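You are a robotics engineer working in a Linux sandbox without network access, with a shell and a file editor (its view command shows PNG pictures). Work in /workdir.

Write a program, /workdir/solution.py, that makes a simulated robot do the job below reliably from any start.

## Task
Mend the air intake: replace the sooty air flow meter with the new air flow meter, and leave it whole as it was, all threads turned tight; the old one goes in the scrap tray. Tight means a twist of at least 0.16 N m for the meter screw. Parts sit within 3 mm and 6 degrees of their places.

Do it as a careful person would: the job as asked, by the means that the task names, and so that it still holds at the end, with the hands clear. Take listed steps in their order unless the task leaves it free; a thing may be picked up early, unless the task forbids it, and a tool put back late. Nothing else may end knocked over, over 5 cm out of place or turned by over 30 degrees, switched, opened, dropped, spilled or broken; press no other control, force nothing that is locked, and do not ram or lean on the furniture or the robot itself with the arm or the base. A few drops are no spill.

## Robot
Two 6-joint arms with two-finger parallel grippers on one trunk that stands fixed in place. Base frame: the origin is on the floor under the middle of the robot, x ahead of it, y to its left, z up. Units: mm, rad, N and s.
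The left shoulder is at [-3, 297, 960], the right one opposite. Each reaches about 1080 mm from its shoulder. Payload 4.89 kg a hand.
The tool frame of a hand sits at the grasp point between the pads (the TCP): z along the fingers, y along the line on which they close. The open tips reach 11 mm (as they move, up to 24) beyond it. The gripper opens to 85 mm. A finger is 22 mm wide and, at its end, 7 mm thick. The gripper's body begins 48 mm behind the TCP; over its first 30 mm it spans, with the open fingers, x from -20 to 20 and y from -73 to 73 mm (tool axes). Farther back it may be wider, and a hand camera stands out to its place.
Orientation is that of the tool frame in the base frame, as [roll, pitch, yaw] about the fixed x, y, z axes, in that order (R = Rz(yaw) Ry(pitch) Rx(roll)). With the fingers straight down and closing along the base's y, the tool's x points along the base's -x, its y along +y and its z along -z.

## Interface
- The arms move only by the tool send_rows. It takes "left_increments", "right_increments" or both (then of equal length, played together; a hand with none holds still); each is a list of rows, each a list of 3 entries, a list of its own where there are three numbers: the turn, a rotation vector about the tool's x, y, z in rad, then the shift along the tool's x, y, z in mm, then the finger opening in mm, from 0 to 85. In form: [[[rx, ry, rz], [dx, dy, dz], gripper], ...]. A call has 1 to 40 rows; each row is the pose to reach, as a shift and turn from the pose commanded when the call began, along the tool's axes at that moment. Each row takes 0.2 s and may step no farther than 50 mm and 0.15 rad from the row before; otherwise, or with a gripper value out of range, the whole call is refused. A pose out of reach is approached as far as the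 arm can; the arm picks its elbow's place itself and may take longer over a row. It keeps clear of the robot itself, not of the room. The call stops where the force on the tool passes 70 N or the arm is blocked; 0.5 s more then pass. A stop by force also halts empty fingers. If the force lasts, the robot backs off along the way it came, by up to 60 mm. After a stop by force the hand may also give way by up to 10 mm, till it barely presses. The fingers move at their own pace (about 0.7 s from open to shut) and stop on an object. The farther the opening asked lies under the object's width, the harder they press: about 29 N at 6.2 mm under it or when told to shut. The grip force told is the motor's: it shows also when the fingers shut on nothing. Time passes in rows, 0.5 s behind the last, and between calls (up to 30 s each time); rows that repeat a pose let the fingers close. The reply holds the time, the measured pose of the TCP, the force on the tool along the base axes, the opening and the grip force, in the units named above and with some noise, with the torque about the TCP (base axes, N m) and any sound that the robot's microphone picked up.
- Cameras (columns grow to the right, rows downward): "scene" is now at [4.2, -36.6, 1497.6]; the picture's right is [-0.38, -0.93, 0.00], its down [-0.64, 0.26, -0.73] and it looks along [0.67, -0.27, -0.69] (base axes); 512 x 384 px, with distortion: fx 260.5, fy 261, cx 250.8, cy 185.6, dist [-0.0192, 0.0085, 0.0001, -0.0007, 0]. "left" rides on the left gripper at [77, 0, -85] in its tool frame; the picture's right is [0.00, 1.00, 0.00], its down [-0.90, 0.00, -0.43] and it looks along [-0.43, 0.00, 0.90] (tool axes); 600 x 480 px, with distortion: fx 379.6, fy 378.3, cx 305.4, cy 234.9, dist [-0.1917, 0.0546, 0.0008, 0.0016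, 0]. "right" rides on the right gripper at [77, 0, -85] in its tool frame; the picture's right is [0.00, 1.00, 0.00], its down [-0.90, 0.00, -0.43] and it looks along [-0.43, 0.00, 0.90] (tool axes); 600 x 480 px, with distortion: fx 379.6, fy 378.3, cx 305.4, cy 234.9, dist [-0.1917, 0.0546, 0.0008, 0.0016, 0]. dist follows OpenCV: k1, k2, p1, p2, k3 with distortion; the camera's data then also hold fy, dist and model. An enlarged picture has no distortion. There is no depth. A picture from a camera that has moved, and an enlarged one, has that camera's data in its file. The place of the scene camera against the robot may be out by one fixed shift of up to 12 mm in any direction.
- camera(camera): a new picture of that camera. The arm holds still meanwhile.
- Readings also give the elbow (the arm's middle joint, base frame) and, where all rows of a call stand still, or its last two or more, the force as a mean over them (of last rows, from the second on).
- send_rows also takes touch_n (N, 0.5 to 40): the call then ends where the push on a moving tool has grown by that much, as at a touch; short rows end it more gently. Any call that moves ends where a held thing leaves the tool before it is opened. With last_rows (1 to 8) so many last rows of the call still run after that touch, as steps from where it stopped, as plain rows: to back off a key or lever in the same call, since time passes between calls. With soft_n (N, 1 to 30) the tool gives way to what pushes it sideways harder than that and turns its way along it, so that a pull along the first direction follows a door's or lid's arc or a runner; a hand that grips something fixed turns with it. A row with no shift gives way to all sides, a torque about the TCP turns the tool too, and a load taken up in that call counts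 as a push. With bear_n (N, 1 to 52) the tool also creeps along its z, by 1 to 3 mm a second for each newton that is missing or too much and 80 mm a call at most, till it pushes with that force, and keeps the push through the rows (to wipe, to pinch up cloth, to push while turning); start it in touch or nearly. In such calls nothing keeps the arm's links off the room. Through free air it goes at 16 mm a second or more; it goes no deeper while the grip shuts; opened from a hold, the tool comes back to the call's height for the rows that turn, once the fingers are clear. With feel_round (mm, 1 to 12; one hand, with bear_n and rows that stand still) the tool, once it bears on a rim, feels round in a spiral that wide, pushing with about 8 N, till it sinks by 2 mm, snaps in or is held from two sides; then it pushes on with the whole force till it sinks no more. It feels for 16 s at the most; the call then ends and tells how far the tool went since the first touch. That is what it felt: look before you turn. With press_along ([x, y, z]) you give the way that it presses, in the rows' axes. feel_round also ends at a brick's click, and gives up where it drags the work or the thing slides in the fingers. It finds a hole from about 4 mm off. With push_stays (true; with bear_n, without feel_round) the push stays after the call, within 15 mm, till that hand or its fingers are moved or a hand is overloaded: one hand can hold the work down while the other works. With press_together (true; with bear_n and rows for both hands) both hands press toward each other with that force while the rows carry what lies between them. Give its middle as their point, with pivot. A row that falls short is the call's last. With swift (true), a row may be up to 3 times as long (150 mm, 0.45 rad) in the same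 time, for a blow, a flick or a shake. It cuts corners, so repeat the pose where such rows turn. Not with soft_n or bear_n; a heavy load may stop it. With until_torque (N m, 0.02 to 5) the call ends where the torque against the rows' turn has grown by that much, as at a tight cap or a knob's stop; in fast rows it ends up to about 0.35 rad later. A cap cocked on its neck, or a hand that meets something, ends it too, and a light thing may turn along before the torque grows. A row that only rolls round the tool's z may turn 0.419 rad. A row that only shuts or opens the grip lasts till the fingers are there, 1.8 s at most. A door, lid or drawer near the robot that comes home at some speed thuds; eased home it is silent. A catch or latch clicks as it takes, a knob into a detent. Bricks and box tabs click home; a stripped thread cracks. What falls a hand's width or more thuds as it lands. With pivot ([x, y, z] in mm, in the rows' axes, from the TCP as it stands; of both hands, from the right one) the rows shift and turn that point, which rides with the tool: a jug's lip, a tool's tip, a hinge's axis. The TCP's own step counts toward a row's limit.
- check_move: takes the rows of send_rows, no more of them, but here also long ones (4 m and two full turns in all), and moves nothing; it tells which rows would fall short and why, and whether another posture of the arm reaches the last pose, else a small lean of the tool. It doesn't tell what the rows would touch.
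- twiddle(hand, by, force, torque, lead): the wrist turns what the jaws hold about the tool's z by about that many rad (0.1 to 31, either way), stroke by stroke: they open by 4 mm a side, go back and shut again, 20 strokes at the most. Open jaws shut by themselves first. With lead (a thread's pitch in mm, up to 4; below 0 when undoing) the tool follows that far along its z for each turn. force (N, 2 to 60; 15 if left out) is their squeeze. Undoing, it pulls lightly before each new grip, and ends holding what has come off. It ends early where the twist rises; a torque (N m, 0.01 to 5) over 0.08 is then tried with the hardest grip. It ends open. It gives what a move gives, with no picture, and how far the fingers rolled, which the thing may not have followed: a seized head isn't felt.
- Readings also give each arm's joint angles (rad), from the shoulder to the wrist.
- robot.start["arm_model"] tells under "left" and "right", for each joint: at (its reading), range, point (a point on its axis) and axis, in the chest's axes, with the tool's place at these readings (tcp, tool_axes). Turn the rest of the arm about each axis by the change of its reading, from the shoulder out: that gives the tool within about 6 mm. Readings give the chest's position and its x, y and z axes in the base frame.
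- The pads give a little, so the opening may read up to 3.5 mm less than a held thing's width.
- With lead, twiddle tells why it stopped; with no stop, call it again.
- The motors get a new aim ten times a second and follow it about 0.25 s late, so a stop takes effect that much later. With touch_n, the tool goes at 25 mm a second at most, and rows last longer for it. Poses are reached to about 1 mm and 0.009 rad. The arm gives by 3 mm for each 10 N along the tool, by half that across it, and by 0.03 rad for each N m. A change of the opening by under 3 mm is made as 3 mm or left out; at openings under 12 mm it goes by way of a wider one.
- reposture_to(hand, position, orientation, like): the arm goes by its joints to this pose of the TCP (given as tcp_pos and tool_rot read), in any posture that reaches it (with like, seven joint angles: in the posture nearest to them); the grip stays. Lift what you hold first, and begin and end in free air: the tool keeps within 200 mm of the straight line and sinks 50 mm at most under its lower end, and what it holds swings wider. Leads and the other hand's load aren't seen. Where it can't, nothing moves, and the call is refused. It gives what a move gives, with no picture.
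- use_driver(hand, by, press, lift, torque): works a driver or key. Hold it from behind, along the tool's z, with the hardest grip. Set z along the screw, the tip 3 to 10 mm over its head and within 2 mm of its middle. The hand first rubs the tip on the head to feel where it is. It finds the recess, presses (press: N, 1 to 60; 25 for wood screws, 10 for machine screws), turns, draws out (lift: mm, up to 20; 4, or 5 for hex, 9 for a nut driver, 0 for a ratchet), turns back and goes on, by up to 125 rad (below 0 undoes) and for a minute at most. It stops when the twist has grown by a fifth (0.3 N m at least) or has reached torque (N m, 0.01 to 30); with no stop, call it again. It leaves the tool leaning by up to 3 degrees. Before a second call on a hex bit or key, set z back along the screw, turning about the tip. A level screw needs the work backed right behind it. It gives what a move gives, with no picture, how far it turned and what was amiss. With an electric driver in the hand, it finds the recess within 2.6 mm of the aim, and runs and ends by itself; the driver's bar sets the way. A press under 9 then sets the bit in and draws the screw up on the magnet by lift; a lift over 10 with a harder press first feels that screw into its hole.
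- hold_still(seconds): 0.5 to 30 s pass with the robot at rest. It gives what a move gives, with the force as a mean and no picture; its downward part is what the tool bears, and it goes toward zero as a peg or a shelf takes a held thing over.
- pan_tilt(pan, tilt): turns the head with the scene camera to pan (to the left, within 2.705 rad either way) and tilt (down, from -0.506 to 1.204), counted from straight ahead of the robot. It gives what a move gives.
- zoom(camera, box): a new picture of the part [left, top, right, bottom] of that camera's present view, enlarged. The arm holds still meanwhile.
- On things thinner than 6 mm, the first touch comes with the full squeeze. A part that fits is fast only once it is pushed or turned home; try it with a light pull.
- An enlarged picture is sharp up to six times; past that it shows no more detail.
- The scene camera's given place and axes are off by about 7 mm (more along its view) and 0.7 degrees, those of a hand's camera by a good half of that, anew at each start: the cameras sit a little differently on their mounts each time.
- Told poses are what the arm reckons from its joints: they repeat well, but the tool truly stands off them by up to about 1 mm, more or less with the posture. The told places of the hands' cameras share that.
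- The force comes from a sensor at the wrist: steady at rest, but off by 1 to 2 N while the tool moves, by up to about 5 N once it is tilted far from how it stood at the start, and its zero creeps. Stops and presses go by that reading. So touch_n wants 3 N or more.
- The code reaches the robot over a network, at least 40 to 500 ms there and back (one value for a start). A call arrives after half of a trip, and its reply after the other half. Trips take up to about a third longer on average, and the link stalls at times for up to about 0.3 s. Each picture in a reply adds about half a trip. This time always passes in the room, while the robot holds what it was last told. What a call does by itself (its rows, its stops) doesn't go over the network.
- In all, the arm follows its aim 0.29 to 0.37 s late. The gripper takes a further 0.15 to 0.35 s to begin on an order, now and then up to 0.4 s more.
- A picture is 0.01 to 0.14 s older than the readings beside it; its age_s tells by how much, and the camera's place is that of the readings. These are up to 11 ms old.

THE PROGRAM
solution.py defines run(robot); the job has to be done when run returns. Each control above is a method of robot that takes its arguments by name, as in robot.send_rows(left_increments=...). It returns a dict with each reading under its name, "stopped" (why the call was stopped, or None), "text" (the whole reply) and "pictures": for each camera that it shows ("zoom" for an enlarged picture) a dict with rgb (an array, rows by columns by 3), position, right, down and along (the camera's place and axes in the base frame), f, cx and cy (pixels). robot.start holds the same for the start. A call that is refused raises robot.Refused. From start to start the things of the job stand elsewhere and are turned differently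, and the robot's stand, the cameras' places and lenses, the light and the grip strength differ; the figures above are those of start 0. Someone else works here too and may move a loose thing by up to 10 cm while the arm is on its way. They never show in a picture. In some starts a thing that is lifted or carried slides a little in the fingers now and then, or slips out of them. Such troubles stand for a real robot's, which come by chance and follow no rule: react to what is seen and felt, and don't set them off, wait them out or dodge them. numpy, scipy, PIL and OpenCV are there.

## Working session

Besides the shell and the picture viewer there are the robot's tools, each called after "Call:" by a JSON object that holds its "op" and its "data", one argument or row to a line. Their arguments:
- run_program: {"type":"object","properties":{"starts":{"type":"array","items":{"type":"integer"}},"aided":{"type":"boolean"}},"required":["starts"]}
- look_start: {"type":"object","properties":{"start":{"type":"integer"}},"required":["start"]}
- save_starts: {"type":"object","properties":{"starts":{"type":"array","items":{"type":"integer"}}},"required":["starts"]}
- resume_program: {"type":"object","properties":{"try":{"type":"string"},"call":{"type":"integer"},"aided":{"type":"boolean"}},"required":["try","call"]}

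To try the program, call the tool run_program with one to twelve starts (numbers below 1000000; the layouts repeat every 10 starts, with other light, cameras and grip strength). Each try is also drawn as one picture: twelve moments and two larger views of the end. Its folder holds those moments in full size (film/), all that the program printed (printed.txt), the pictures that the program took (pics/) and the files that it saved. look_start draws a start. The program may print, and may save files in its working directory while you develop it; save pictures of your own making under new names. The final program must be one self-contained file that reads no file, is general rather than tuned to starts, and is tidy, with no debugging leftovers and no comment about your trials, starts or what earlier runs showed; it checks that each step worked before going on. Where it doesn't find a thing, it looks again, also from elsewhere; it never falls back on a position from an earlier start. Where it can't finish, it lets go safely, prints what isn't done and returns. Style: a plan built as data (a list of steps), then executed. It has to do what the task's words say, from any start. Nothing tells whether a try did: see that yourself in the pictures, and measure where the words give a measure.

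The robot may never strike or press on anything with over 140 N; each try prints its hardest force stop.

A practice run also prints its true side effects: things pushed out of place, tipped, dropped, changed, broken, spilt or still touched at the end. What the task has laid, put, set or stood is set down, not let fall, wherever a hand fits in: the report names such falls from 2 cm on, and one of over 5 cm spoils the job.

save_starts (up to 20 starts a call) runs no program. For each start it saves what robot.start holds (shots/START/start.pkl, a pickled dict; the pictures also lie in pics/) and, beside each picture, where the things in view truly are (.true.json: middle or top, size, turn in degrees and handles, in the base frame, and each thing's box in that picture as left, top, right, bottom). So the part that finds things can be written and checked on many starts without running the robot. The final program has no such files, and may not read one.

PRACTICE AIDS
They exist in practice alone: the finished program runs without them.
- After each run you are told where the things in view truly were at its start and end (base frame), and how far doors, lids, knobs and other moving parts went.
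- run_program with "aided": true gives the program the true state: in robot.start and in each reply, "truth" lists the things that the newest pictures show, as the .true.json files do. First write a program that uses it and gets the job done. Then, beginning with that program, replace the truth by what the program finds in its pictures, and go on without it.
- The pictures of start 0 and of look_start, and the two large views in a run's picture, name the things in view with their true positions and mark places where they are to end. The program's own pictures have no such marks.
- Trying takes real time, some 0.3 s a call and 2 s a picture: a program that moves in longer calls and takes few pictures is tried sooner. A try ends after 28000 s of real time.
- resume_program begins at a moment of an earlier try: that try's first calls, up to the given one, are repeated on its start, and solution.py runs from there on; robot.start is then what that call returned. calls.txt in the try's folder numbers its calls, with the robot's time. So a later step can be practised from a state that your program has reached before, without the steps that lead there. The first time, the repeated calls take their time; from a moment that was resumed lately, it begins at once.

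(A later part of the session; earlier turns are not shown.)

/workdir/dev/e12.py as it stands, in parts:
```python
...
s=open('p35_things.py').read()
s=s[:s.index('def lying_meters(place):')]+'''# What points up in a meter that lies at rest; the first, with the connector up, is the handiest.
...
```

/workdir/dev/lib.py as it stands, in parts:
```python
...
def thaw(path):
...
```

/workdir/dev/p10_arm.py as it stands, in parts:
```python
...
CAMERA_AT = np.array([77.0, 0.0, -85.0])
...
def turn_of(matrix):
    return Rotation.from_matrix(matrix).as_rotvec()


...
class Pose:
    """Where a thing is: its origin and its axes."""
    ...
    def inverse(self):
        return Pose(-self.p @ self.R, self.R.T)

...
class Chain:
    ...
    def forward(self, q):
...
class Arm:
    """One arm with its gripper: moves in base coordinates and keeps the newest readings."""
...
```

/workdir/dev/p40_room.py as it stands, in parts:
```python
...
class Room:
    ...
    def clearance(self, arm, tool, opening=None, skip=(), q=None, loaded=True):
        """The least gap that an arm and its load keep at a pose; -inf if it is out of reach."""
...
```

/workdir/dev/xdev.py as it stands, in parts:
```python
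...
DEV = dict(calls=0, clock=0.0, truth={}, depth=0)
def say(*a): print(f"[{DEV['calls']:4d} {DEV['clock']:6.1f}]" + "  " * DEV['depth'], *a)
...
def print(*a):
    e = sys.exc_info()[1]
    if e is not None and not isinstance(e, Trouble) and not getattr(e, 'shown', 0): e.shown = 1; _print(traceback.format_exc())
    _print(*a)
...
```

```bash
cd /workdir/dev; cat p62_driver.py p64_screws.py p35_things.py
```

```text
    # ---- the driver: the rack is reached only with leaning fingers, so the left hand takes it in between

    def choose_depot(self):
        """Choose where the left hand is to hold the driver by its blade: over bare bench beside the work."""
        left, stand = self.left, self.room["stand"].p
        aside = stand + 240.0 * unit(flat(stand - self.room["intake"].p))
        options = []
        for spot in [s for s in self.sight.free_spots(70.0, aside) if np.linalg.norm(s - stand) > 215.0][:12]:
            for yaw in np.radians([-45, -60, -75, -90, -30]):
                depot, axes = Pose(spot + 65.0 * UP, rz(yaw - math.pi / 2)), facing(yaw, math.radians(65))
                tool = Pose(depot(37.0 * UP) - 8.0 * axes[:, 2], axes)
                q = left.chain.posture(tool)
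                if q is not None and self.room.clearance(left, tool, 40.0, ("left arm",)) > 18.0 \
                        and self.right.chain.posture(Pose(depot(180.0 * UP), facing(0.0))) is not None:
                    slack = np.minimum(q - left.chain.range[:, 0], left.chain.range[:, 1] - q).min()
                    options.append((np.linalg.norm(spot - aside) / 300.0 - min(slack, 0.45), depot, tool))
        if not options:
            raise Trouble("there is no room to pass the driver from hand to hand")
        _, self.depot, self.left_post = min(options, key=lambda option: option[0])

    def move_left(self, goal, opening=40.0):
        self.room.remove("left arm")
        try:
            self.room.travel(self.left, goal, opening)
        finally:
            self.room.put_arm(self.left)

    def park_left(self):
        self.move_left(self.sight.parking(self.left))

    def ready_left(self):
        """Bring the open left hand to its post."""
        if np.linalg.norm(self.left.tool.p - self.left_post.p) > 3.0:
            if np.linalg.norm(flat(self.right.tool.p - self.depot.p)) < 330.0:
                self.sight.park(self.right)
            self.move_left(self.left_post)
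        if self.left.width < 35.0:
            self.left.grip(40.0)
            self.room.put_arm(self.left)

    def pass_driver(self, then=None):
        """Pass the driver from the right hand to the left, turned so that a given grasp can follow."""
        left, right = self.left, self.right
        self.ready_left()
        places = spun(self.depot, 6)
        if then:
            places = [place for place in places if self.fits_hand(place @ then.tool, then.width + 14.0, "driver")
                      and self.awkward(place @ then.tool) < lean_of(then.tool) ** 2 + 0.06] or places
        place = self.place_for_load(places, 1.7) or self.place_for_load(spun(self.depot, 6), 1.7)
        if place is None:
            raise Trouble("the hands cannot meet")
        self.room.travel(right, self.tool_for(place.moved(65.0 * UP)))
        if right.feel(self.tool_for(place), 6.0, 5.0) > 2.0:
            raise Trouble("the driver met the left fingers")
        if not 3.5 < left.grip(0.0) < 8.0:
            left.grip(40.0)
            raise Trouble("the left fingers did not close on the driver's blade")
        left.load = Load("driver", DRIVER, left.tool.inverse() @ place, left.width)
        self.room.put_arm(left)
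        self.let_go()

    def take_from_left(self, grasp):
        self.take("driver", grasp)
        self.left.load = None
        self.left.grip(40.0)
        self.room.put_arm(self.left)
        self.lift(65.0)

    def fetch_driver(self, then=None):
        """Get the driver into the left hand, from wherever it is."""
        if self.left.load:
            self.left.rest()
            return
        if not self.right.load:
            pose = self.sight.find_loose("driver")
            self.driver_yaw = pose.yaw if self.driver_yaw is None else self.driver_yaw
            if self.room.things["left arm"].distance(pose([[0, 0, 100.0]]) + [[0, 0, 0], [0, 0, 90], [0, 0, 180]]).min() < 110.0:
                self.sight.park(self.right)
                self.park_left()
            grasps = driver_grasps(RACK_LEANS if pose.tilt < 0.5 else np.radians([45, 60, 75, 90]))
            self.take("driver", self.choose_grasp("driver", pose, (grasps, spun(self.depot, 6)), steepest=1.7))
            self.lift(65.0)
        self.pass_driver(then)

    def wield_driver(self):
        """Get the driver into the right hand, along its fingers."""
        arm = self.right
        if arm.load and arm.load.in_hand.tilt > math.pi - 0.2:
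            self.inspect_load()
            if np.linalg.norm(arm.load.in_hand.p[:2]) < 3.0 and arm.width < 29.0:
                return
        self.fetch_driver()
        pose = self.sight.find_near("driver")
        grasps = [grasp for grasp in driver_grasps([0.0]) if grasp.cost == 0.0]
        grasps = [grasp for grasp in grasps if abs((pose @ grasp.tool).R[:, 1] @ self.depot.R[:, 1]) > 0.85]
        self.take_from_left(self.choose_grasp("driver", pose, (grasps, [pose])))
        self.inspect_load()

    def rack_place(self):
        return Pose(self.room["rack"]((RACK_TOP - RACK_DEPTH) * UP), rz(self.driver_yaw))

    def return_driver(self):
        """Stand the driver in its rack, turned as it was."""
        if self.driver_yaw is None:
            return
        if "rack" not in self.room:
            self.sight.find_standing("rack")
        for _ in range(3):
            home = self.rack_place()
            if not self.right.load and not self.left.load:
                pose = self.sight.find_near("driver")
                if pose.tilt < 0.1 and np.linalg.norm(pose.p - home.p) < 6.0:
                    return
            self.fetch_driver(self.choose_grasp("driver", home, (driver_grasps(RACK_LEANS), [home])))
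            self.sight.find_standing("rack")
            pose = self.sight.find_near("driver")
            self.take_from_left(self.choose_grasp("driver", pose, *((driver_grasps(RACK_LEANS), spun(self.rack_place(), n)) for n in (1, 12))))
            place = self.bring_over("rack", lambda: [self.rack_place()], RACK_DEPTH + 12.0) \
                or self.bring_over("rack", lambda: spun(self.rack_place(), 12), RACK_DEPTH + 12.0)
            if place:
                self.lower(place, 8.0)
        raise Trouble("the driver does not stand in its rack")

    # ---- the screws

    def over_screw(self, head, sense, height):
        """The upright tool pose with the driver's tip over a screw, wound up for a stroke."""
        arm = self.right
        tool = Pose(head + 110.0 * UP, facing(yaw_of(head - arm.base)))
        q = arm.chain.posture(tool)
        axes = tool.R @ rz(-sense * STROKE / 2 - arm.chain.roll_sign * q[5])
        return Pose(head + height * UP - axes @ arm.load.in_hand.p, axes)

    def roll_rows(self, angles, start=Pose(np.zeros(3))):
        """Rows that roll the tool about the driver's tip, from a pose given in the tool's axes."""
        tip = self.right.load.in_hand.p
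        poses = [start @ Pose(tip - rz(angle) @ tip, rz(angle)) for angle in angles]
        return [(turn_of(pose.R), pose.p) for pose in poses]

    def stroke(self, head, angle, rows, **options):
        """Press the driver's tip into a screw and turn it; returns how high the head stands over the flange."""
        arm = self.right
        start = Pose(flat(head - (arm.aim @ arm.load.in_hand).p) @ arm.aim.R + 3.0 * UP)
        angles = np.r_[0.0, 0.0, np.linspace(0.0, angle, rows + 1), angle, angle]
        arm.send(self.roll_rows(angles, start), bear_n=10.0, **options)
        return (arm.tool @ arm.load.in_hand).p[2] + RECESS - self.room["intake"].p[2]

    def wind_back(self, sense):
        """Draw the driver out of the recess, set it upright and turn it back for the next stroke."""
        arm = self.right
        angle = -sense * STROKE / 2 - arm.roll
        angles = np.r_[0.0, np.linspace(0.0, angle, math.ceil(abs(angle) / 0.4) + 1)]
        tip, upright = arm.load.in_hand.p, turn(np.cross(UP, -UP @ arm.aim.R))
        arm.send(self.roll_rows([0.0], Pose(-8.5 * UP)) + self.roll_rows(angles[1:], Pose(tip - upright @ tip - 8.5 * UP, upright)))

    def draw_out(self):
        """Ease the twist, under which the tip would stick, and lift the driver off the screw."""
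        arm = self.right
        for _ in range(3):
            for _ in range(6):
                if arm.load and abs(arm.moment[2]) > 0.09:
                    arm.send(self.roll_rows([-math.copysign(0.03, arm.moment[2])] * 3))
            if arm.feel(arm.aim.moved(30.0 * UP), 22.0, 3.0) < 20.0:
                return
        raise Trouble("the driver sticks in the screw")

    def set_driver(self, k, sense):
        """Bring the driver's tip close over a screw in the intake; returns the place of its head."""
        self.wield_driver()
        head, self.heads[k] = self.heads[k], None
        head = self.sight.see_screw(self.room["intake"], k) if head is None else head
        if head is None:
            raise Trouble("the screw is not to be seen")
        self.room.travel(self.right, self.over_screw(head, sense, 25.0))
        self.right.go(self.over_screw(head, sense, 4.0), step=8.0)
        return head

    def undo_screw(self, k):
        """Turn a screw of the old meter till it rises no more."""
        arm = self.right
        head, heights = self.set_driver(k, -1), []
        try:
            while len(heights) < 16:
                heights.append(self.stroke(head, -STROKE, 12))
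                if heights[-1] < max(heights) - 2.5 or abs(arm.moment[2]) > 0.4:
                    raise Trouble("the driver came off the screw")
                if len(heights) > 2 and heights[-1] - heights[-2] < 0.25:
                    if heights[-1] > SCREW_FREE - 2.5 and (len(heights) > 8 or heights[-1] - heights[-3] < 0.4):
                        return
                    if heights[-1] - heights[-3] < 0.1:
                        break
                self.wind_back(-1)
            raise Trouble("the screw does not turn out")
        finally:
            self.draw_out()

    def take_screw(self, head, k):
        """Lift a loose screw out of an ear of the old meter; returns whether it came."""
        arm, outward = self.right, math.copysign(1.0, EARS[k][0])
        grasp = grasp_at([3.5 * outward, 0, -7.3], -UP, [0, -outward, 0], SCREW_HEAD)
        tool = Pose(head, self.room["intake"].R) @ grasp.tool
        self.room.travel(arm, tool.backed(25.0), 20.0)
        if arm.feel(tool, 5.0, 2.0) > 1.5:
            raise Trouble("the fingers met something on the way to the screw")
        miss = (tool.inverse() @ arm.tool).p
        if abs(arm.grip(0.0) - SCREW_HEAD) > 2.0:
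            raise Trouble("the fingers did not close on the screw's head")
        arm.load = Load("screw", SCREW, grasp.tool.inverse().moved(-miss * [1, 0, 1]), arm.width)
        if arm.feel(arm.aim.moved(25.0 * UP), 6.0, 2.5) < 18.0:
            return True
        arm.load = None
        arm.grip(20.0)
        arm.go(arm.aim.backed(30.0), step=8.0)
        return False

    def insert_screw(self, meter, k):
        """Stand the held screw in an ear of a meter; it can only be off its place along the pads."""
        arm = self.right
        places = [Pose(meter(EARS[k] + SCREW_LENGTH * UP), rz(meter.yaw + swing)) for swing in (0.0, 0.15, -0.15, 0.3, -0.3)]
        tools = [tool for tool in map(self.tool_for, places) if arm.chain.posture(tool) is not None]
        if not tools:
            raise Trouble("the hand does not reach the ear")
        self.room.travel(arm, tools[0].moved(25.0 * UP))
        for along in (0.0, 1.2, -1.2, 2.4, -2.4):
            tool = tools[0] @ Pose([along, 0.0, 0.0])
            arm.go(tool.moved(10.0 * UP), step=8.0)
            if arm.feel(tool, 3.0, 1.0) < 3.5:
                arm.load = None
                arm.grip(20.0)
                return arm.go(arm.aim.backed(30.0), step=8.0)
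            arm.go(arm.aim.moved(4.0 * UP), step=4.0)
        raise Trouble("the screw does not go into the ear")

    def move_screw(self, k):
        """Move a loose screw from its ear of the old meter to the same ear of the new one."""
        arm = self.right
        for _ in range(3):
            if arm.load and arm.load.name == "screw":
                self.sight.find_near("new meter")
            else:
                self.fetch_driver()
                self.stand_new_meter()
                head = self.sight.see_screw(self.room["intake"], k)
                if head is None:
                    break
                if not self.take_screw(head, k):
                    self.undo_screw(k)
                    continue
            self.insert_screw(self.room["new meter"], k)
            break
        if self.sight.see_screw(self.room["new meter"], k) is None:
            raise Trouble("the screw does not stand in the new meter's ear")

    def drive_screw(self, k):
        """Turn a screw of the new meter down, and then tight."""
        arm = self.right
        head = self.set_driver(k, 1)
        heights = [head[2] - self.room["intake"].p[2]]
        try:
            while len(heights) < 18:
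                heights.append(self.stroke(head, STROKE, 14 if heights[-1] > SCREW_TIGHT + 2.6 else 35, until_torque=0.14))
                if (arm.stopped or arm.moment[2] > 0.08) and self.tighten():
                    if abs(heights[-1] - SCREW_TIGHT) > 2.0:
                        raise Trouble("the screw is tight, but not down")
                    return
                if len(heights) > 5 and abs(heights[-1] - heights[-5]) < 0.4:
                    break
                self.wind_back(1)
            raise Trouble("the screw does not turn in")
        finally:
            self.draw_out()

    def tighten(self):
        """Turn on in small steps till the twist is well over what is asked; gives up if it stays low."""
        arm, twists = self.right, []
        while arm.roll < 2.97 and (len(twists) < 5 or twists[-1] > 0.08):
            arm.send(self.roll_rows([0.025 if twists and twists[-1] > 0.12 else 0.05] * 4), bear_n=10.0)
            twists.append(arm.moment[2])
            if twists[-1] > 2.0 * TIGHT or sum(twists[-4:]) > 4 * 1.5 * TIGHT:
                return True
        return False


# ---------------------------------------------------------------- the things of the job

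def pipe(radius, x, z):
    return lathe([(radius, x[0]), (radius, x[1])], sides=16)[:, [2, 0, 1]] + [0, 0, z]


# A meter's origin lies on its probe's axis under the flange; y points to the connector.
EARS = np.array([[-25.0, 5.0, 0.0], [24.0, -11.0, 0.0]])
EAR_TOP, PROBE, HEAD_TOP = 6.2, 44.0, 18.0
METER = [block((-13.7, 13.7), (-12.7, 12.7), (0, 17.8), 1.5), block((-11.6, 11.6), (10, 26.8), (4.3, 13.6), 1.4),
         lathe([(8.0, 0), (8.0, 2.1 - PROBE), (5.9, -PROBE)], sides=20),
         slab([(-13, -11.4), (-13, 11.7), (-22, 10.1), (-22, 0.6)], (0, 6.1)),
         slab([(13, -11.2), (13, 11.0), (21, -7.1), (21, -16.1)], (0, 6.1))]
METER += [lathe([(6.5, 0), (6.5, 6.1)], x, y, 16) for x, y, _ in EARS]

# The intake shares the frame of the meter that sits in it.
SEAT = 95.0
INTAKE = [block((-141, 104), (-60, 60), (-SEAT, 6 - SEAT)), pipe(35, (-50, 90), -42), pipe(41, (-132, -48), -42),
          block((68, 76), (-44, 44), (-89, 2))]

# A screw's origin is the middle of its head's top, which stands this high over a meter's flange.
SCREW_TIGHT, SCREW_FREE = 10.2, 15.0
SCREW_HEAD, SCREW_LENGTH, SCREW_RING, PITCH = 9.0, 15.5, 3.25, 0.8
RECESS, STROKE, TIGHT = 3.4, 1.5 * math.pi, 0.16
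SCREW = [lathe([(3.8, 0), (4.5, -1), (4.5, -3.7)], sides=12), lathe([(2.5, -3.7), (2.5, -SCREW_LENGTH)], sides=12)]

# The driver's origin is its tip; its flats face y and every 60 degrees from there.
HEXAGON = [15.25 * heading(k * math.pi / 3)[:2] for k in range(6)]
HANDLE = [np.vstack([slab(HEXAGON, (79.5, 119.2)), lathe([(13.4, 75.4), (12.9, 122.5), (9.5, 126.2)], sides=18)]),
          lathe([(11.0, 56), (12.3, 60.6), (10.6, 69)], sides=18)]
SHANK = [lathe([(2.8, 6.6), (3, 7.5), (3, 56)], sides=16)]
DRIVER = HANDLE + [lathe([(0.8, 0), (3, 7), (3, 56)], sides=12)]

# What stands on the bench has its origin on the bench.
STAND_TOP, STAND_HOLE = 50.0, 9.75
STAND = [block((-42, 42), (-70, 70), (0, STAND_TOP))]
STAND_HOLES = np.array([[0.0, -36.0, STAND_TOP], [0.0, 36.0, STAND_TOP]])
RACK_TOP, RACK_DEPTH, RACK_HOLE = 60.0, 55.0, 3.4
RACK = [block((-45, 45), (-30, 30), (0, RACK_TOP)), block((-45, 45), (-70, -30), (0, 20))]
TRAY_FLOOR = 4.0
TRAY = [block((-68, 68), (-53, 53), (0, TRAY_FLOOR))]
TRAY += [block(x, y, (0, 25)) for s in (-1, 1) for x, y in (((s * 62, s * 69), (-50, 50)), ((-65, 65), (s * 47, s * 54)))]
LEAFLET = [np.array([[x, y, z] for x in (-210, 210) for y, z in ((0, 0), (160, 0), (153, 265))], float)]
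BENCH = [block((-3000, 3000), (-3000, 3000), (-100, 0))]

Kind = collections.namedtuple("Kind", "parts seen feature levels height period")
KINDS = {
    "stand": Kind(STAND, STAND, warmth, np.arange(0.1, 0.6, 0.07), 0.0, math.pi),
    "rack": Kind(RACK, RACK, warmth, np.arange(0.1, 0.6, 0.07), 0.0, 2 * math.pi),
    "tray": Kind(TRAY, [np.vstack(TRAY)], redness, np.arange(0.35, 0.9, 0.13), 0.0, math.pi),
    "leaflet": Kind(LEAFLET, [LEAFLET[0][[0, 2, 3, 5]]], whiteness, np.arange(0.1, 0.9, 0.04), 0.0, 2 * math.pi),
    "intake": Kind(INTAKE, INTAKE, blackness, np.arange(0.2, 1.2, 0.14), SEAT, 2 * math.pi),
    "driver": Kind(DRIVER, HANDLE, greenness, np.arange(0.2, 0.65, 0.1), RACK_TOP - RACK_DEPTH, 0.1),
    "new meter": Kind(METER, METER, greyness, np.arange(-0.4, 1.8, 0.15), None, None),
    "old meter": Kind(METER, METER, drabness, np.arange(-0.1, 1.0, 0.15), None, None),
}
EDGES = {"driver": (greenness, 0.05), "new meter": (darkness, 0.08), "old meter": (drabness, 0.08)}

Grasp = collections.namedtuple("Grasp", "tool width cost")


def grasp_at(tips, along, closing, width, cost=0.0):
    """A grasp in a thing's frame: where the shut finger tips are, and the ways in which the
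    fingers point and close."""
    along, closing = unit(along), unit(closing)
    axes = np.column_stack([np.cross(closing, along), closing, along])
    return Grasp(Pose(np.asarray(tips, float) - finger_reach(width) * along, axes), width, cost)


def head_grasps():
    """Across a meter's head above the wings, or from the head's back to the connector's end."""
    for side in (-1, 1):
        for angle in np.radians(np.arange(-90, 91, 15)):
            s, c = math.sin(angle), math.cos(angle)
            yield grasp_at([0, -6 * s, 8 + 11 * abs(s)], [0, -s, -c], [side, 0, 0], 28.0, 0.1)
            if angle < 1.4:
                yield grasp_at([-9 * s, 7, 3.8 + 11 * abs(s)], [-s, 0, -c], [0, side, 0], 40.0)


def probe_grasps():
    """Across a meter's probe, or from its end to the head's top: good only for moving the meter."""
    for side, angle in itertools.product((-1, 1), np.radians(np.arange(7, 360, 15))):
        inward = heading(angle)
        yield grasp_at(4.5 * inward + (HEAD_TOP - PROBE) / 2 * UP, inward, side * UP, HEAD_TOP + PROBE, 0.4)
        for pitch, depth in ((-0.35, 32.0), (0.0, 31.0), (0.0, 23.0), (0.0, 15.5), (0.4, 28.0), (0.8, 28.0)):
            along = math.cos(pitch) * inward + math.sin(pitch) * UP
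            yield grasp_at(4.5 * along - depth * UP, along, side * np.cross(inward, UP), 16.0, 0.3)


def ear_grasps():
    """On the faces of an ear, with the fingers beside the head: good only for moving the meter."""
    body = Solid(METER[:3], Pose(np.zeros(3)))
    for ear, side, angle in itertools.product(EARS, (-1, 1), np.radians(np.arange(7, 360, 15))):
        along, across = heading(angle), heading(angle + math.pi / 2)
        for aside in (0.0, 4.0, -4.0, 7.0, -7.0):
            tips = ear + EAR_TOP / 2 * UP + 4.0 * along + aside * across
            fingers = [tips + x * across - back * along + z * UP for x in (-11, 0, 11) for back in (0, 15, 30, 45) for z in (-5, 5)]
            if body.distance(np.array(fingers)).min() > 2.0:
                yield grasp_at(tips, along, side * UP, EAR_TOP, 0.7)
                break


HEAD_GRASPS = list(head_grasps())
METER_GRASPS = HEAD_GRASPS + list(probe_grasps()) + list(ear_grasps())
RACK_LEANS = np.radians(np.arange(0, 51, 5))


def driver_grasps(leans):
    """On the handle, best on its flats, with the fingers leaning away from the blade's line."""
    for k, lean, depth in itertools.product(range(12), leans, (13.0, 8.0, 3.0)):
        closing = heading(math.pi / 2 + k * math.pi / 6)
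        along = math.sin(lean) * np.cross(closing, UP) - math.cos(lean) * UP
        tips = (102.0 - 8.0 * math.cos(lean) ** 8) * UP + depth * along
        yield grasp_at(tips, along, closing, 30.5 if k % 2 else 27.0, 1.0 * (k % 2) + (13.0 - depth) / 10)


class Load:
    """What a hand holds: its pose in the tool's frame, and the opening at which it is held."""

    def __init__(self, name, parts, in_hand, width):
        self.name, self.parts, self.in_hand, self.width = name, parts, in_hand, width
        self.points = skin(parts, 7.0)


# What points up in a meter that lies at rest; the first, with the connector up, is the handiest.
RESTS = [(0.13, 0.98, 0.15), (0.0, -0.93, 0.37), (0.57, -0.72, 0.39), (-0.82, -0.49, 0.3)]


def lying_meters(place, rests=RESTS):
    """Poses at which a meter rests on its probe's end and one side of its head, about a place."""
    corners = np.vstack(METER)
    poses = []
    for up in map(unit, rests):
        axes = turn(math.acos(up[2]) * unit(np.cross(up, UP)))
        turned = corners @ axes.T
        origin = -at_height((turned.min(axis=0) + turned.max(axis=0)) / 2, turned[:, 2].min())
        poses += [Pose(place, rz(yaw)) @ Pose(origin, axes) for yaw in np.radians(np.arange(0, 360, 30))]
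    return poses
```

```bash
cd /workdir/dev; cat xdev.py lib.py build.py show.sh
```

```text
# ======== dev hooks ========
import pickle, time, sys, os, traceback
np.set_printoptions(suppress=True, precision=2, linewidth=170)
Pose.__repr__ = lambda s: f"P({s.p} y{math.degrees(s.yaw):.1f} t{math.degrees(s.tilt):.1f})"
DEV = dict(calls=0, clock=0.0, truth={}, depth=0)
def say(*a): print(f"[{DEV['calls']:4d} {DEV['clock']:6.1f}]" + "  " * DEV['depth'], *a)
def brief(x):
    if isinstance(x, (View, Arm, Job)): return type(x).__name__[0]
    if isinstance(x, Grasp): return f"G(w{x.width} z{x.tool.R[:,2]} y{x.tool.R[:,1]})"
    if isinstance(x, (list, tuple)): return "[" + ", ".join(brief(y) for y in x[:4]) + (f"..{len(x)}" if len(x) > 4 else "") + "]"
    if isinstance(x, (float, np.floating)): return f"{x:.2f}"
    return str(x).replace("\n", "")
class Spy:
    def __init__(s, robot): s.r = robot; s.start = robot.start; s.Refused = robot.Refused; s.note(robot.start)
    def note(s, r):
        DEV['clock'] = r.get('clock', DEV['clock']); DEV['reply'] = r
        tr = r.get('truth') or []
        for n in {t['name'] for t in tr}: DEV['truth'][n] = [t for t in tr if t['name'] == n]
    def __getattr__(s, name):
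        if name.startswith('__'): raise AttributeError(name)
        f = getattr(s.r, name)
        def g(**k):
            DEV['calls'] += 1
            r = f(**k); s.note(r)
            if r.get('stopped'): say('   stop:', str(r['stopped'])[:160])
            for line in r.get('text', '').splitlines():
                if any(w in line.lower() for w in ('sound', 'thud', 'crack', 'click', 'heard')): say('   SOUND:', line[:200])
            return r
        return g
def trace(owner, name, after=None, args=True):
    f = getattr(owner, name) if isinstance(owner, type) else globals()[name]
    def g(*a, **k):
        DEV['depth'] += 1; t0 = time.process_time()
        try: r = f(*a, **k)
        except Trouble as e:
            DEV['depth'] -= 1; say(name, 'RAISED', e); raise
        DEV['depth'] -= 1
        say(name, brief([x for x in a if not isinstance(x, (Job, Sight, Room, Arm))]) if args else '', '->', brief(r), after(*a) if after else '', f'cpu {time.process_time()-t0:.1f}' if time.process_time() - t0 > 1 else '')
        return r
    if isinstance(owner, type): setattr(owner, name, g)
    else: globals()[name] = g
def armstate(a): return f"{a.side[0]} p={a.tool.p} f={a.force} m={a.moment} w={a.width} q5={a.q[5]:.2f}"
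def tr(name): return [(t.get('centre'), t.get('yaw'), t.get('tilt')) for t in DEV['truth'].get(name, [])]
for n in ('find_standing', 'find_holes', 'see_screw', 'find_seat', 'find_loose', 'find_near', 'still_there', 'inspect_meter', 'still_stands', 'tray_holds_meter', 'inspect_driver'):
    if hasattr(Sight, n): trace(Sight, n)
trace(Sight, 'calibrate', lambda s: f"mount {np.degrees(s.eye.mount[:3])} {s.eye.mount[3:]} " + str({k: v.pose for k, v in s.room.things.items()}))
trace(Sight, 'survey', lambda s: str({k: v.pose for k, v in s.room.things.items()}))
trace(Arm, 'feel', lambda a, *x: armstate(a)); trace(Arm, 'grip', lambda a, *x: armstate(a))
for n in ('nudge', 'take', 'let_go', 'lay_handier', 'recover', 'pass_driver', 'take_screw', 'insert_screw'): trace(Job, n)
trace(Job, 'choose_depot', lambda j: f"{j.depot}")
for n in ('choose_grasp', 'place_for_load'): trace(Job, n, args=False)
for n in ('stroke', 'tighten'): trace(Job, n, lambda j, *a: armstate(j.right))
_fit = Sight.fit
def fit_(s, views, name, *a, **k):
    r = _fit(s, views, name, *a, **k); DEV.setdefault('shares', []).append(round(float(r[1]), 2)); return r
Sight.fit = fit_
for n in ('find_loose', 'find_near', 'still_there'):
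    def mk(f):
        def g(*a, **k):
            DEV['shares'] = []
            try: return f(*a, **k)
            finally: say('     shares', DEV['shares'])
        return g
    setattr(Sight, n, mk(getattr(Sight, n)))
_print = print
def print(*a):
    e = sys.exc_info()[1]
    if e is not None and not isinstance(e, Trouble) and not getattr(e, 'shown', 0): e.shown = 1; _print(traceback.format_exc())
    _print(*a)
def freeze(job):
    def enc(o):
        if isinstance(o, Spy): return ('SPY',)
        if isinstance(o, (Grasp, Kind)): return ('NT', type(o).__name__, [enc(x) for x in o])
        if type(o).__name__ in globals() and isinstance(globals()[type(o).__name__], type) and hasattr(o, '__dict__'):
            if id(o) in seen: return ('REF', id(o))
            seen.add(id(o)); return ('OBJ', type(o).__name__, id(o), {k: enc(v) for k, v in o.__dict__.items() if k != 'logs'})
        if isinstance(o, dict): return ('D', {k: enc(v) for k, v in o.items()})
        if isinstance(o, list): return ('L', [enc(v) for v in o])
        if isinstance(o, tuple): return ('T', [enc(v) for v in o])
        return ('V', o)
    seen = set(); return enc(job)
def thaw(e, spy):
    refs = {}
    def dec(e):
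        if e[0] == 'SPY': return spy
        if e[0] == 'NT': return globals()[e[1]](*[dec(x) for x in e[2]])
        if e[0] == 'REF': return refs[e[1]]
        if e[0] == 'OBJ':
            o = refs[e[2]] = object.__new__(globals()[e[1]])
            for k, v in e[3].items(): o.__dict__[k] = dec(v)
            return o
        if e[0] == 'D': return {k: dec(v) for k, v in e[1].items()}
        if e[0] == 'L': return [dec(v) for v in e[1]]
        if e[0] == 'T': return tuple(dec(v) for v in e[1])
        return e[1]
    return dec(e)
def run(robot):
    spy = Spy(robot); first = 0
    if RESUME:
        import base64, zlib
        first, DEV['calls'], e = pickle.loads(zlib.decompress(base64.b64decode(RESUME))); job = thaw(e, spy)
    else: job = Job(spy)
    for number, (title, *step) in enumerate(PLAN):
        if number < first: continue
        pickle.dump((number, DEV['calls'], freeze(job)), open(f'state{number}.pkl', 'wb'))
        if number == STOP: break
        say(f'==== {number} {title}')
        if not carry_out(job, title, *step):
            say('FAILED', title); break
    else:
        pickle.dump((len(PLAN), DEV['calls'], freeze(job)), open(f'state{len(PLAN)}.pkl', 'wb'))
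    if 'extra' in globals(): extra(job)
    say('end'); _print('.' * 1700)
import glob
exec(''.join(open('/workdir/dev/'+f).read() for f in sorted(x.split('/')[-1] for x in glob.glob('/workdir/dev/p[0-9][0-9]_*.py'))))
import pickle, json, time
np.set_printoptions(suppress=True, precision=3, linewidth=160)
def loadpic(path):
    from PIL import Image
    d=json.load(open(path.replace('.png','.json'))); d['rgb']=np.array(Image.open(path).convert('RGB')); return d
def sheet(ims, cols, w=400, out='/workdir/pics/m.png'):
    ims=[cv2.cvtColor(m,cv2.COLOR_GRAY2RGB) if m.ndim==2 else m for m in ims]
    ims=[cv2.resize(m,(w,int(m.shape[0]*w/m.shape[1])),interpolation=cv2.INTER_AREA if m.shape[1]>w else cv2.INTER_CUBIC) for m in ims]
    h=max(m.shape[0] for m in ims); W=np.zeros((h*((len(ims)+cols-1)//cols),w*min(cols,len(ims)),3),np.uint8)
    for i,m in enumerate(ims): W[(i//cols)*h:(i//cols)*h+m.shape[0],(i%cols)*w:(i%cols+1)*w]=m
    cv2.imwrite(out,W[...,::-1])
def draw(im, view, pts, col=(255,255,0), r=0):
    for q in view.project(np.asarray(pts).reshape(-1,3)):
        if np.all(np.abs(q)<5000): cv2.circle(im,(int(q[0]*8),int(q[1]*8)),max(6,r*8),col,-1 if r==0 else 1,cv2.LINE_AA,3)
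def ring(c,r,n=60):
    a=np.linspace(0,2*np.pi,n); return np.asarray(c)+r*np.stack([np.cos(a),np.sin(a),0*a],-1)
def data(s): return pickle.load(open(f'/workdir/runs/014_start{s}/data.pkl','rb'))
def wire(im, view, parts, pose, col=(255,255,0)):
    for part in parts:
        h=cv2.convexHull(np.round(np.clip(view.project(pose(part)),-4000,4000)*8).astype(np.int32)); cv2.polylines(im,[h],True,col,1,cv2.LINE_AA,3)
class NoRobot:
    class Refused(Exception): pass
def thaw(path):
    refs = {}
    def dec(e):
        if e[0] == 'SPY': return NoRobot()
        if e[0] == 'NT': return globals()[e[1]](*[dec(x) for x in e[2]])
        if e[0] == 'REF': return refs[e[1]]
        if e[0] == 'OBJ':
            o = refs[e[2]] = object.__new__(globals()[e[1]])
            for k, v in e[3].items(): o.__dict__[k] = dec(v)
            return o
        if e[0] == 'D': return {k: dec(v) for k, v in e[1].items()}
        if e[0] == 'L': return [dec(v) for v in e[1]]
        if e[0] == 'T': return tuple(dec(v) for v in e[1])
        return e[1]
    return dec(pickle.load(open('/workdir/runs/'+path,'rb'))[2])
Pose.__repr__ = lambda s: f"P({s.p} y{math.degrees(s.yaw):.1f} t{math.degrees(s.tilt):.1f})"
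def handview(job, path, width=85.0):
    d=loadpic('/workdir/runs/'+path); eye=job.sight.eye
    v=View(d, eye.mount); v.load=[]
    if 'right' in path or 'wide' in d:
        tool=Pose(v.told_p, v.told_R) @ eye.in_tool.inverse(); v.hand=hand_parts(tool,width)[:2]
    else: v.hand=[]
    return v
def triples(path='/workdir/dev/triples.pkl'):
    for tag,V,things,P in pickle.load(open(path,'rb')):
        views=[]
        for d in V: v=object.__new__(View); v.__dict__.update(d); views.append(v)
        room=Room()
        for k,(p,R) in things.items(): room.put(k,Pose(p,R),BENCH if k=='bench' else None)
        s=object.__new__(Sight); s.room=room
        yield tag,views,s,Pose(*P)
"""build.py final | dev [stop=N] [from=runs/xxx:N] [extra=file]"""
import sys, glob, base64, zlib, pickle
src=''.join(open(f).read() for f in sorted(glob.glob('/workdir/dev/p[0-9][0-9]_*.py')))
if sys.argv[1]=='dev':
    o=dict(a.split('=') for a in sys.argv[2:]); res=None
    if 'from' in o:
        d,n=o['from'].split(':'); b=open(f'/workdir/runs/{d}/state{n}.pkl','rb').read(); res=base64.b64encode(zlib.compress(b)).decode(); print('resume', d, 'at call',pickle.loads(b)[1])
    src+=open('/workdir/dev/xdev.py').read()+f"\nATTEMPTS = {o.get('att',1)}\nSTOP = {o.get('stop',99)}\n"+(open('/workdir/dev/'+o['extra']).read() if 'extra' in o else '')+f"\nRESUME = {res!r}\n"
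compile(src,'solution.py','exec'); open('/workdir/solution.py','w').write(src); print(len(src.splitlines()),'lines')
#!/bin/bash
# show.sh [dir] [width]: printed.txt of the newest run
d=${1:-$(ls -d /workdir/runs/* | tail -1)}; [ -d "$d" ] || d=$(ls -d /workdir/runs/$1* | tail -1)
echo $d; cut -c1-${2:-220} $d/printed.txt
```

```bash
cd /workdir; dev/show.sh 032_start50 220 | tail -50; cat runs/032_start50/calls.txt | tail -30 | cut -c1-200
```

```text
[  37   67.8]        shares [0.95]
[  38   70.9]   feel [P([ 637.44 -182.74  821.22] y-172.8 t176.2), 6.00, 5.00] -> 0.21 r p=[ 637.7 -183.2  821.4] f=[ 0.6 -0.3  0.3] m=[0.05 0.06 0.  ] w=42.0 q5=0.03 
[  39   72.8]   grip [0.00] -> 27.90 r p=[ 637.4 -182.9  821.1] f=[ 0.3 -0.1  0.1] m=[0.01 0.02 0.01] w=27.9 q5=0.03 
[  39   72.8] take [new meter, G(w28.0 z[ 0. -0. -1.] y[1. 0. 0.])] -> None  
[  40   76.3] feel [P([ 637.48 -182.87  886.23] y-172.8 t176.2), 15.00, 5.00] -> 0.23 r p=[ 637.  -183.1  886. ] f=[ 0.5 -0.5 -0.8] m=[0.06 0.07 0.  ] w=27.9 q5=0.03 
[  40   76.3] place_for_load  -> P([ 595.36 -148.44  790.19] y120.0 t0.0)  
[  42   77.8] still_stands [stand] -> True  
[  43   84.0]      stop: stopped in row 27 (right hand): the force on the tool changed by as much as was asked; the commanded pose now lies on the row's line, as far along as the tool g
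[  43   84.0] feel [P([ 595.52 -148.35  813.9 ] y-150.0 t180.0), 5.00, 2.50] -> 7.60 r p=[ 595.6 -148.4  821.5] f=[ 0.1 -0.2  1.4] m=[ 0.04 -0.02  0.01] w=27.9 q5=-0.28 
[  44   85.3]   grip [41.90] -> 42.00 r p=[ 595.6 -148.4  821.5] f=[ 0.3 -0.1  0.4] m=[0.02 0.04 0.01] w=42.0 q5=-0.28 
[  45   87.1] let_go [] -> None  
[  49   95.6] find_near [new meter] -> P([ 596.3  -148.05  790.19] y120.7 t0.0)  
[  49   95.6]      shares [0.8, 0.75]
[  49   95.6] ==== 4 choose where to pass the driver
[  49   95.6] ==== 5 bring the left hand there
[  51  102.1] ==== 6 fetch the driver
[  57  111.0] find_loose [driver] -> P([1033.81 -398.02  745.09] y-22.5 t0.1)  cpu 2.4
[  57  111.0]      shares [0.95, 0.89, 0.95, 0.51, 0.51, 0.51]
[  57  111.0] choose_grasp  -> G(w27.0 z[ 0.34 -0.   -0.94] y[0. 1. 0.])  
[  59  116.7]   still_there [driver] -> True  
[  59  116.7]        shares [0.89]
[  60  119.9]   feel [P([1030.41 -396.73  852.16] y157.5 t160.0), 6.00, 5.00] -> -0.47 r p=[1030.5 -396.8  851.7] f=[-0.8 -0.7 -0.8] m=[ 0.12 -0.12  0.05] w=42.0 q5=0.29 
[  61  121.8]   grip [0.00] -> 27.50 r p=[1030.5 -396.7  851.7] f=[-0.6 -0.9 -0.7] m=[ 0.12 -0.14  0.05] w=27.5 q5=0.29 
[  61  121.8] take [driver, G(w27.0 z[ 0.34 -0.   -0.94] y[0. 1. 0.])] -> None  
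[  62  125.2] feel [P([1030.45 -396.74  916.96] y157.5 t159.9), 15.00, 5.00] -> 0.76 r p=[1030.4 -397.9  916.2] f=[ 0.  -0.2 -1.9] m=[ 0.05 -0.03  0.  ] w=27.5 q5=0.28 
[  62  125.2]   place_for_load  -> P([425.34  31.5  805.19] y60.0 t0.0)  
[  64  135.1]   feel [P([423.59  28.47 911.81] y-120.0 t160.0), 6.00, 5.00] -> -0.21 r p=[424.2  28.4 911.6] f=[ 0.9  0.4 -1.1] m=[-0.05  0.12  0.08] w=27.5 q5=-0.43 
[  65  136.6]   grip [0.00] -> 5.50 l p=[425.8  39.9 844.7] f=[ 1.1 -1.1  1.5] m=[ 0.19  0.19 -0.25] w=5.5 q5=-1.40 
[  66  138.2]     grip [41.50] -> 41.60 r p=[424.5  28.5 911.9] f=[ 0.4  0.3 -0.3] m=[-0.03  0.05  0.06] w=41.6 q5=-0.43 
[  67  139.9]   let_go [] -> None  
[  67  139.9] pass_driver [None] -> None  
[  67  139.9] ==== 7 undo the first screw
[  72  151.0] find_near RAISED the right arm does not reach [394.  57. 996.]
[  72  151.0]      shares []
undo the first screw: the right arm does not reach [394.  57. 996.]
[  73  153.1] recover [] -> None  
[  76  156.2] find_near RAISED the right arm does not reach [394.  57. 996.]
[  76  156.2]      shares []
undo the first screw: the right arm does not reach [394.  57. 996.]
[  77  158.3] recover [] -> None  
[  80  161.4] find_near RAISED the right arm does not reach [394.  57. 996.]
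[  80  161.4]      shares []
undo the first screw: the right arm does not reach [394.  57. 996.]
[  81  163.5] recover [] -> None  
[  84  166.6] find_near RAISED the right arm does not reach [394.  57. 996.]
[  84  166.6]      shares []
undo the first screw: the right arm does not reach [394.  57. 996.]
[  84  166.6] FAILED undo the first screw
[  84  166.6] end
............................................................................................................................................................................................................................
55 108.6 s zoom
56 111.0 s send_rows
57 111.2 s zoom
58 116.7 s send_rows
59 116.9 s zoom
60 119.9 s send_rows
61 121.8 s send_rows
62 125.2 s send_rows
63 131.5 s send_rows
64 135.1 s send_rows
65 136.6 s send_rows
66 138.2 s send_rows
67 139.9 s send_rows
68 141.1 s hold_still
69 144.1 s send_rows
70 144.2 s zoom
71 150.1 s send_rows
72 151.0 s send_rows
73 153.1 s hold_still
74 154.3 s hold_still
75 155.2 s send_rows
76 156.2 s send_rows
77 158.3 s hold_still
78 159.5 s hold_still
79 160.4 s send_rows
80 161.4 s send_rows
81 163.5 s hold_still
82 164.7 s hold_still
83 165.6 s send_rows
84 166.6 s send_rows
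```

```bash
cd /workdir/dev; cat >> xdev.py <<'EOF'
_go = Arm.go
def go_(s, *goals, **k):
    try: return _go(s, *goals, **k)
    except Trouble as e:
        if 'not reach' in str(e):
            say('LAST REPLY', DEV['reply'].get('text', '')[:900].replace('\n', ' | '))
            row = s.aim.inverse() @ goals[-1]
            r = s.robot.r.check_move(**{s.side + '_increments': [[list(map(float, turn_of(row.R))), list(map(float, row.p)), s.opening]]}); DEV['calls'] += 1
            say('CHECK', r.get('text', '')[:900].replace('\n', ' | '), 'goal', goals[-1], 'at', s.tool, s.q)
        raise
Arm.go = go_
EOF
python3 build.py dev from=032_start50:7 stop=8
```

```text
resume 032_start50 at call 67
2268 lines
```

Call:
{"op": "resume_program", "data": {
  "try": "032_start50",
  "call": 67,
  "aided": true
}}

```text
start 50: the program ran to its end; ended at 151 s after 6 calls; force stops 0; side effects: meter driver is still touched; picture: runs/033_start50/film.png
truly, at the start (base frame, mm): new air flow meter middle [630.0, -182.0, 777.0], turned 97.0 degrees; meter screw middle [799.0, -247.0, 837.0], turned -45.0 degrees; meter screw middle [822.0, -293.0, 837.0], turned -45.0 degrees; sooty air flow meter middle [816.0, -265.0, 822.0], turned -45.0 degrees; scrap tray top [926.0, -513.0, 744.0], turned -47.0 degrees; meter stand middle [615.0, -119.0, 765.0], turned -34.0 degrees; leaflet middle [929.0, -25.0, 873.0], turned -29.0 degrees
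truly, at the end (base frame, mm): new air flow meter middle [592.0, -151.0, 777.0], turned 121.0 degrees; meter screw middle [799.0, -247.0, 837.0], turned -45.0 degrees; sooty air flow meter middle [816.0, -265.0, 822.0], turned -45.0 degrees; green screwdriver middle [426.0, 31.0, 868.0], turned 57.0 degrees; meter stand middle [615.0, -118.0, 765.0], turned -34.0 degrees
 and 0.07 rad) | right joints allow a turn about the tool's z of: [1.571, -4.538] | chest position: [-0.0, -0.1, 960.2] | chest axes: [[1.0, 0.0, 0.0], [0.0, 1.0, 0.0], [0.0, 0.0, 1.0]] | hea
[  73  151.0]   CHECK right hand would fall short: row 1 (row 1: the arm would meet the other arm; short by 4.0 mm and 0.14 rad; no clear posture reaches the last pose from here; it does with the tool turned by [0.157, 0.209, 0.0] rad about the base axes) goal P([394.18  57.24 996.43] y141.0 t144.0) at P([397.2  54.7 996.4] y150.9 t147.1) [0.95 0.32 1.67 1.95 2.15 1.5 ]
[  73  151.0] find_near RAISED the right arm does not reach [394.  57. 996.]
[  73  151.0]      shares []
undo the first screw: the right arm does not reach [394.  57. 996.]
[  73  151.0] FAILED undo the first screw
[  73  151.0] end
......................................................................................................................................................................................................................................................................................................................................................................................................................................................................................................................................................................................................................................................................................................................................................................................................................................................................................................................................................................................................................................................................................................................................................................................................................................................................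..............................................................................................................................................................................................................................................................................................................................................................................................................................................................................................
```

```bash
cd /workdir/dev; cat > t29.py <<'EOF'
from lib import *
job=thaw('032_start50/state7.pkl')
L,R=job.left,job.right
q=np.array([0.95,0.32,1.67,1.95,2.15,1.5])
p,Rr,pts,ax=R.chain.forward(q); print('right',p); print(pts); print(ax)
pl,Rl,ptl,axl=L.chain.forward(L.q); print('left',pl, L.q); print(ptl); print(axl)
tool=Pose(p,Rr)
print('clear',job.room.clearance(R,tool,41.5,q=q))
def seg(pts,p): 
    P=np.vstack([pts,p]); return [(i,np.linspace(P[i],P[i+1],20)) for i in range(len(P)-1)]
for i,a in seg(pts,p):
    print(i,[int(np.linalg.norm(a[:,None]-b[None],axis=2).min()) for j,b in seg(ptl,pl)])
print('cam', tool(CAMERA_AT), L.tool(CAMERA_AT))
EOF
python3 t29.py; ls ../runs/033_start50/film | tail -3; python3 -c "
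import pickle
s=pickle.load(open('/workdir/shots/0/start.pkl','rb')) if __import__('os').path.exists('/workdir/shots/0/start.pkl') else None
print(s['arm_model']['right'])"
```

```text
right [398.201  55.519 997.658]
[[  60.    -420.1    960.2  ]
 [ -52.269 -339.807  960.2  ]
 [ 132.057 -307.283 1363.636]
 [ 340.332  -16.03  1204.107]
 [ 237.033   57.848 1204.106]
 [ 337.76   104.592 1116.413]]
[[ 0.     0.     1.   ]
 [-0.813  0.582  0.   ]
 [-0.813  0.582 -0.   ]
 [ 0.813 -0.582 -0.   ]
 [-0.581 -0.813  0.04 ]
 [ 0.426 -0.346 -0.836]]
left [425.816  39.887 845.002] [ 0.073  0.555  2.449  3.157  0.447 -1.401]
[[  60.     419.9    960.2  ]
 [  49.95   282.253  960.2  ]
 [ 282.915  396.566 1321.366]
 [ 336.578  392.625  933.154]
 [ 327.339  265.949  933.158]
 [ 425.864  168.286  905.646]]
[[ 0.     0.    -1.   ]
 [ 0.073  0.997  0.   ]
 [ 0.073  0.997  0.   ]
 [-0.073 -0.997  0.   ]
 [ 0.986 -0.072  0.152]
 [ 0.     0.904  0.427]]
clear 49.59077650194854
0 [630, 630, 826, 715, 693, 598]
1 [624, 624, 721, 693, 674, 609]
2 [482, 397, 413, 391, 361, 358]
3 [380, 296, 343, 353, 352, 358]
4 [369, 285, 291, 244, 229, 237]
5 [372, 291, 291, 226, 148, 134]
cam [ 305.576  116.481 1026.953] [425.911 149.661 811.436]
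09_117s.png
10_135s.png
11_151s.png
{'at': [-0.36547, -0.08325, 0.0, 1.95582, 1.87309, 1.5708, -0.36582], 'range': [[-2.96706, 2.96706], [-1.65806, 1.95477], [0.0, 0.0], [0.03491, 2.86234], [-1.15192, 4.76475], [-2.96706, 2.96706], [-3.05433, 3.05433]], 'point': [[60.0, -420.0, 0.0], [109.3, -291.1, 0.0], [109.3, -291.1, 0.0], [29.5, -400.8, 423.5], [379.1, -534.6, 307.0], [424.5, -416.0, 307.0], [517.9, -451.7, 207.1]], 'axis': [[0.0, 0.0, 1.0], [0.3574, 0.934, 0.0], [0.0, 0.0, 0.0], [0.3574, 0.934, 0.0], [-0.3574, -0.934, 0.0], [-0.934, 0.3574, -0.0005], [0.0005, -0.0002, -1.0]], 'slides': [False, False, False, False, False, False, False], 'tcp': [518.0, -451.8, 65.0], 'tool_axes': [[-1.0, -0.0004, -0.0005], [-0.0004, 1.0, -0.0002], [0.0005, -0.0002, -1.0]]}
```

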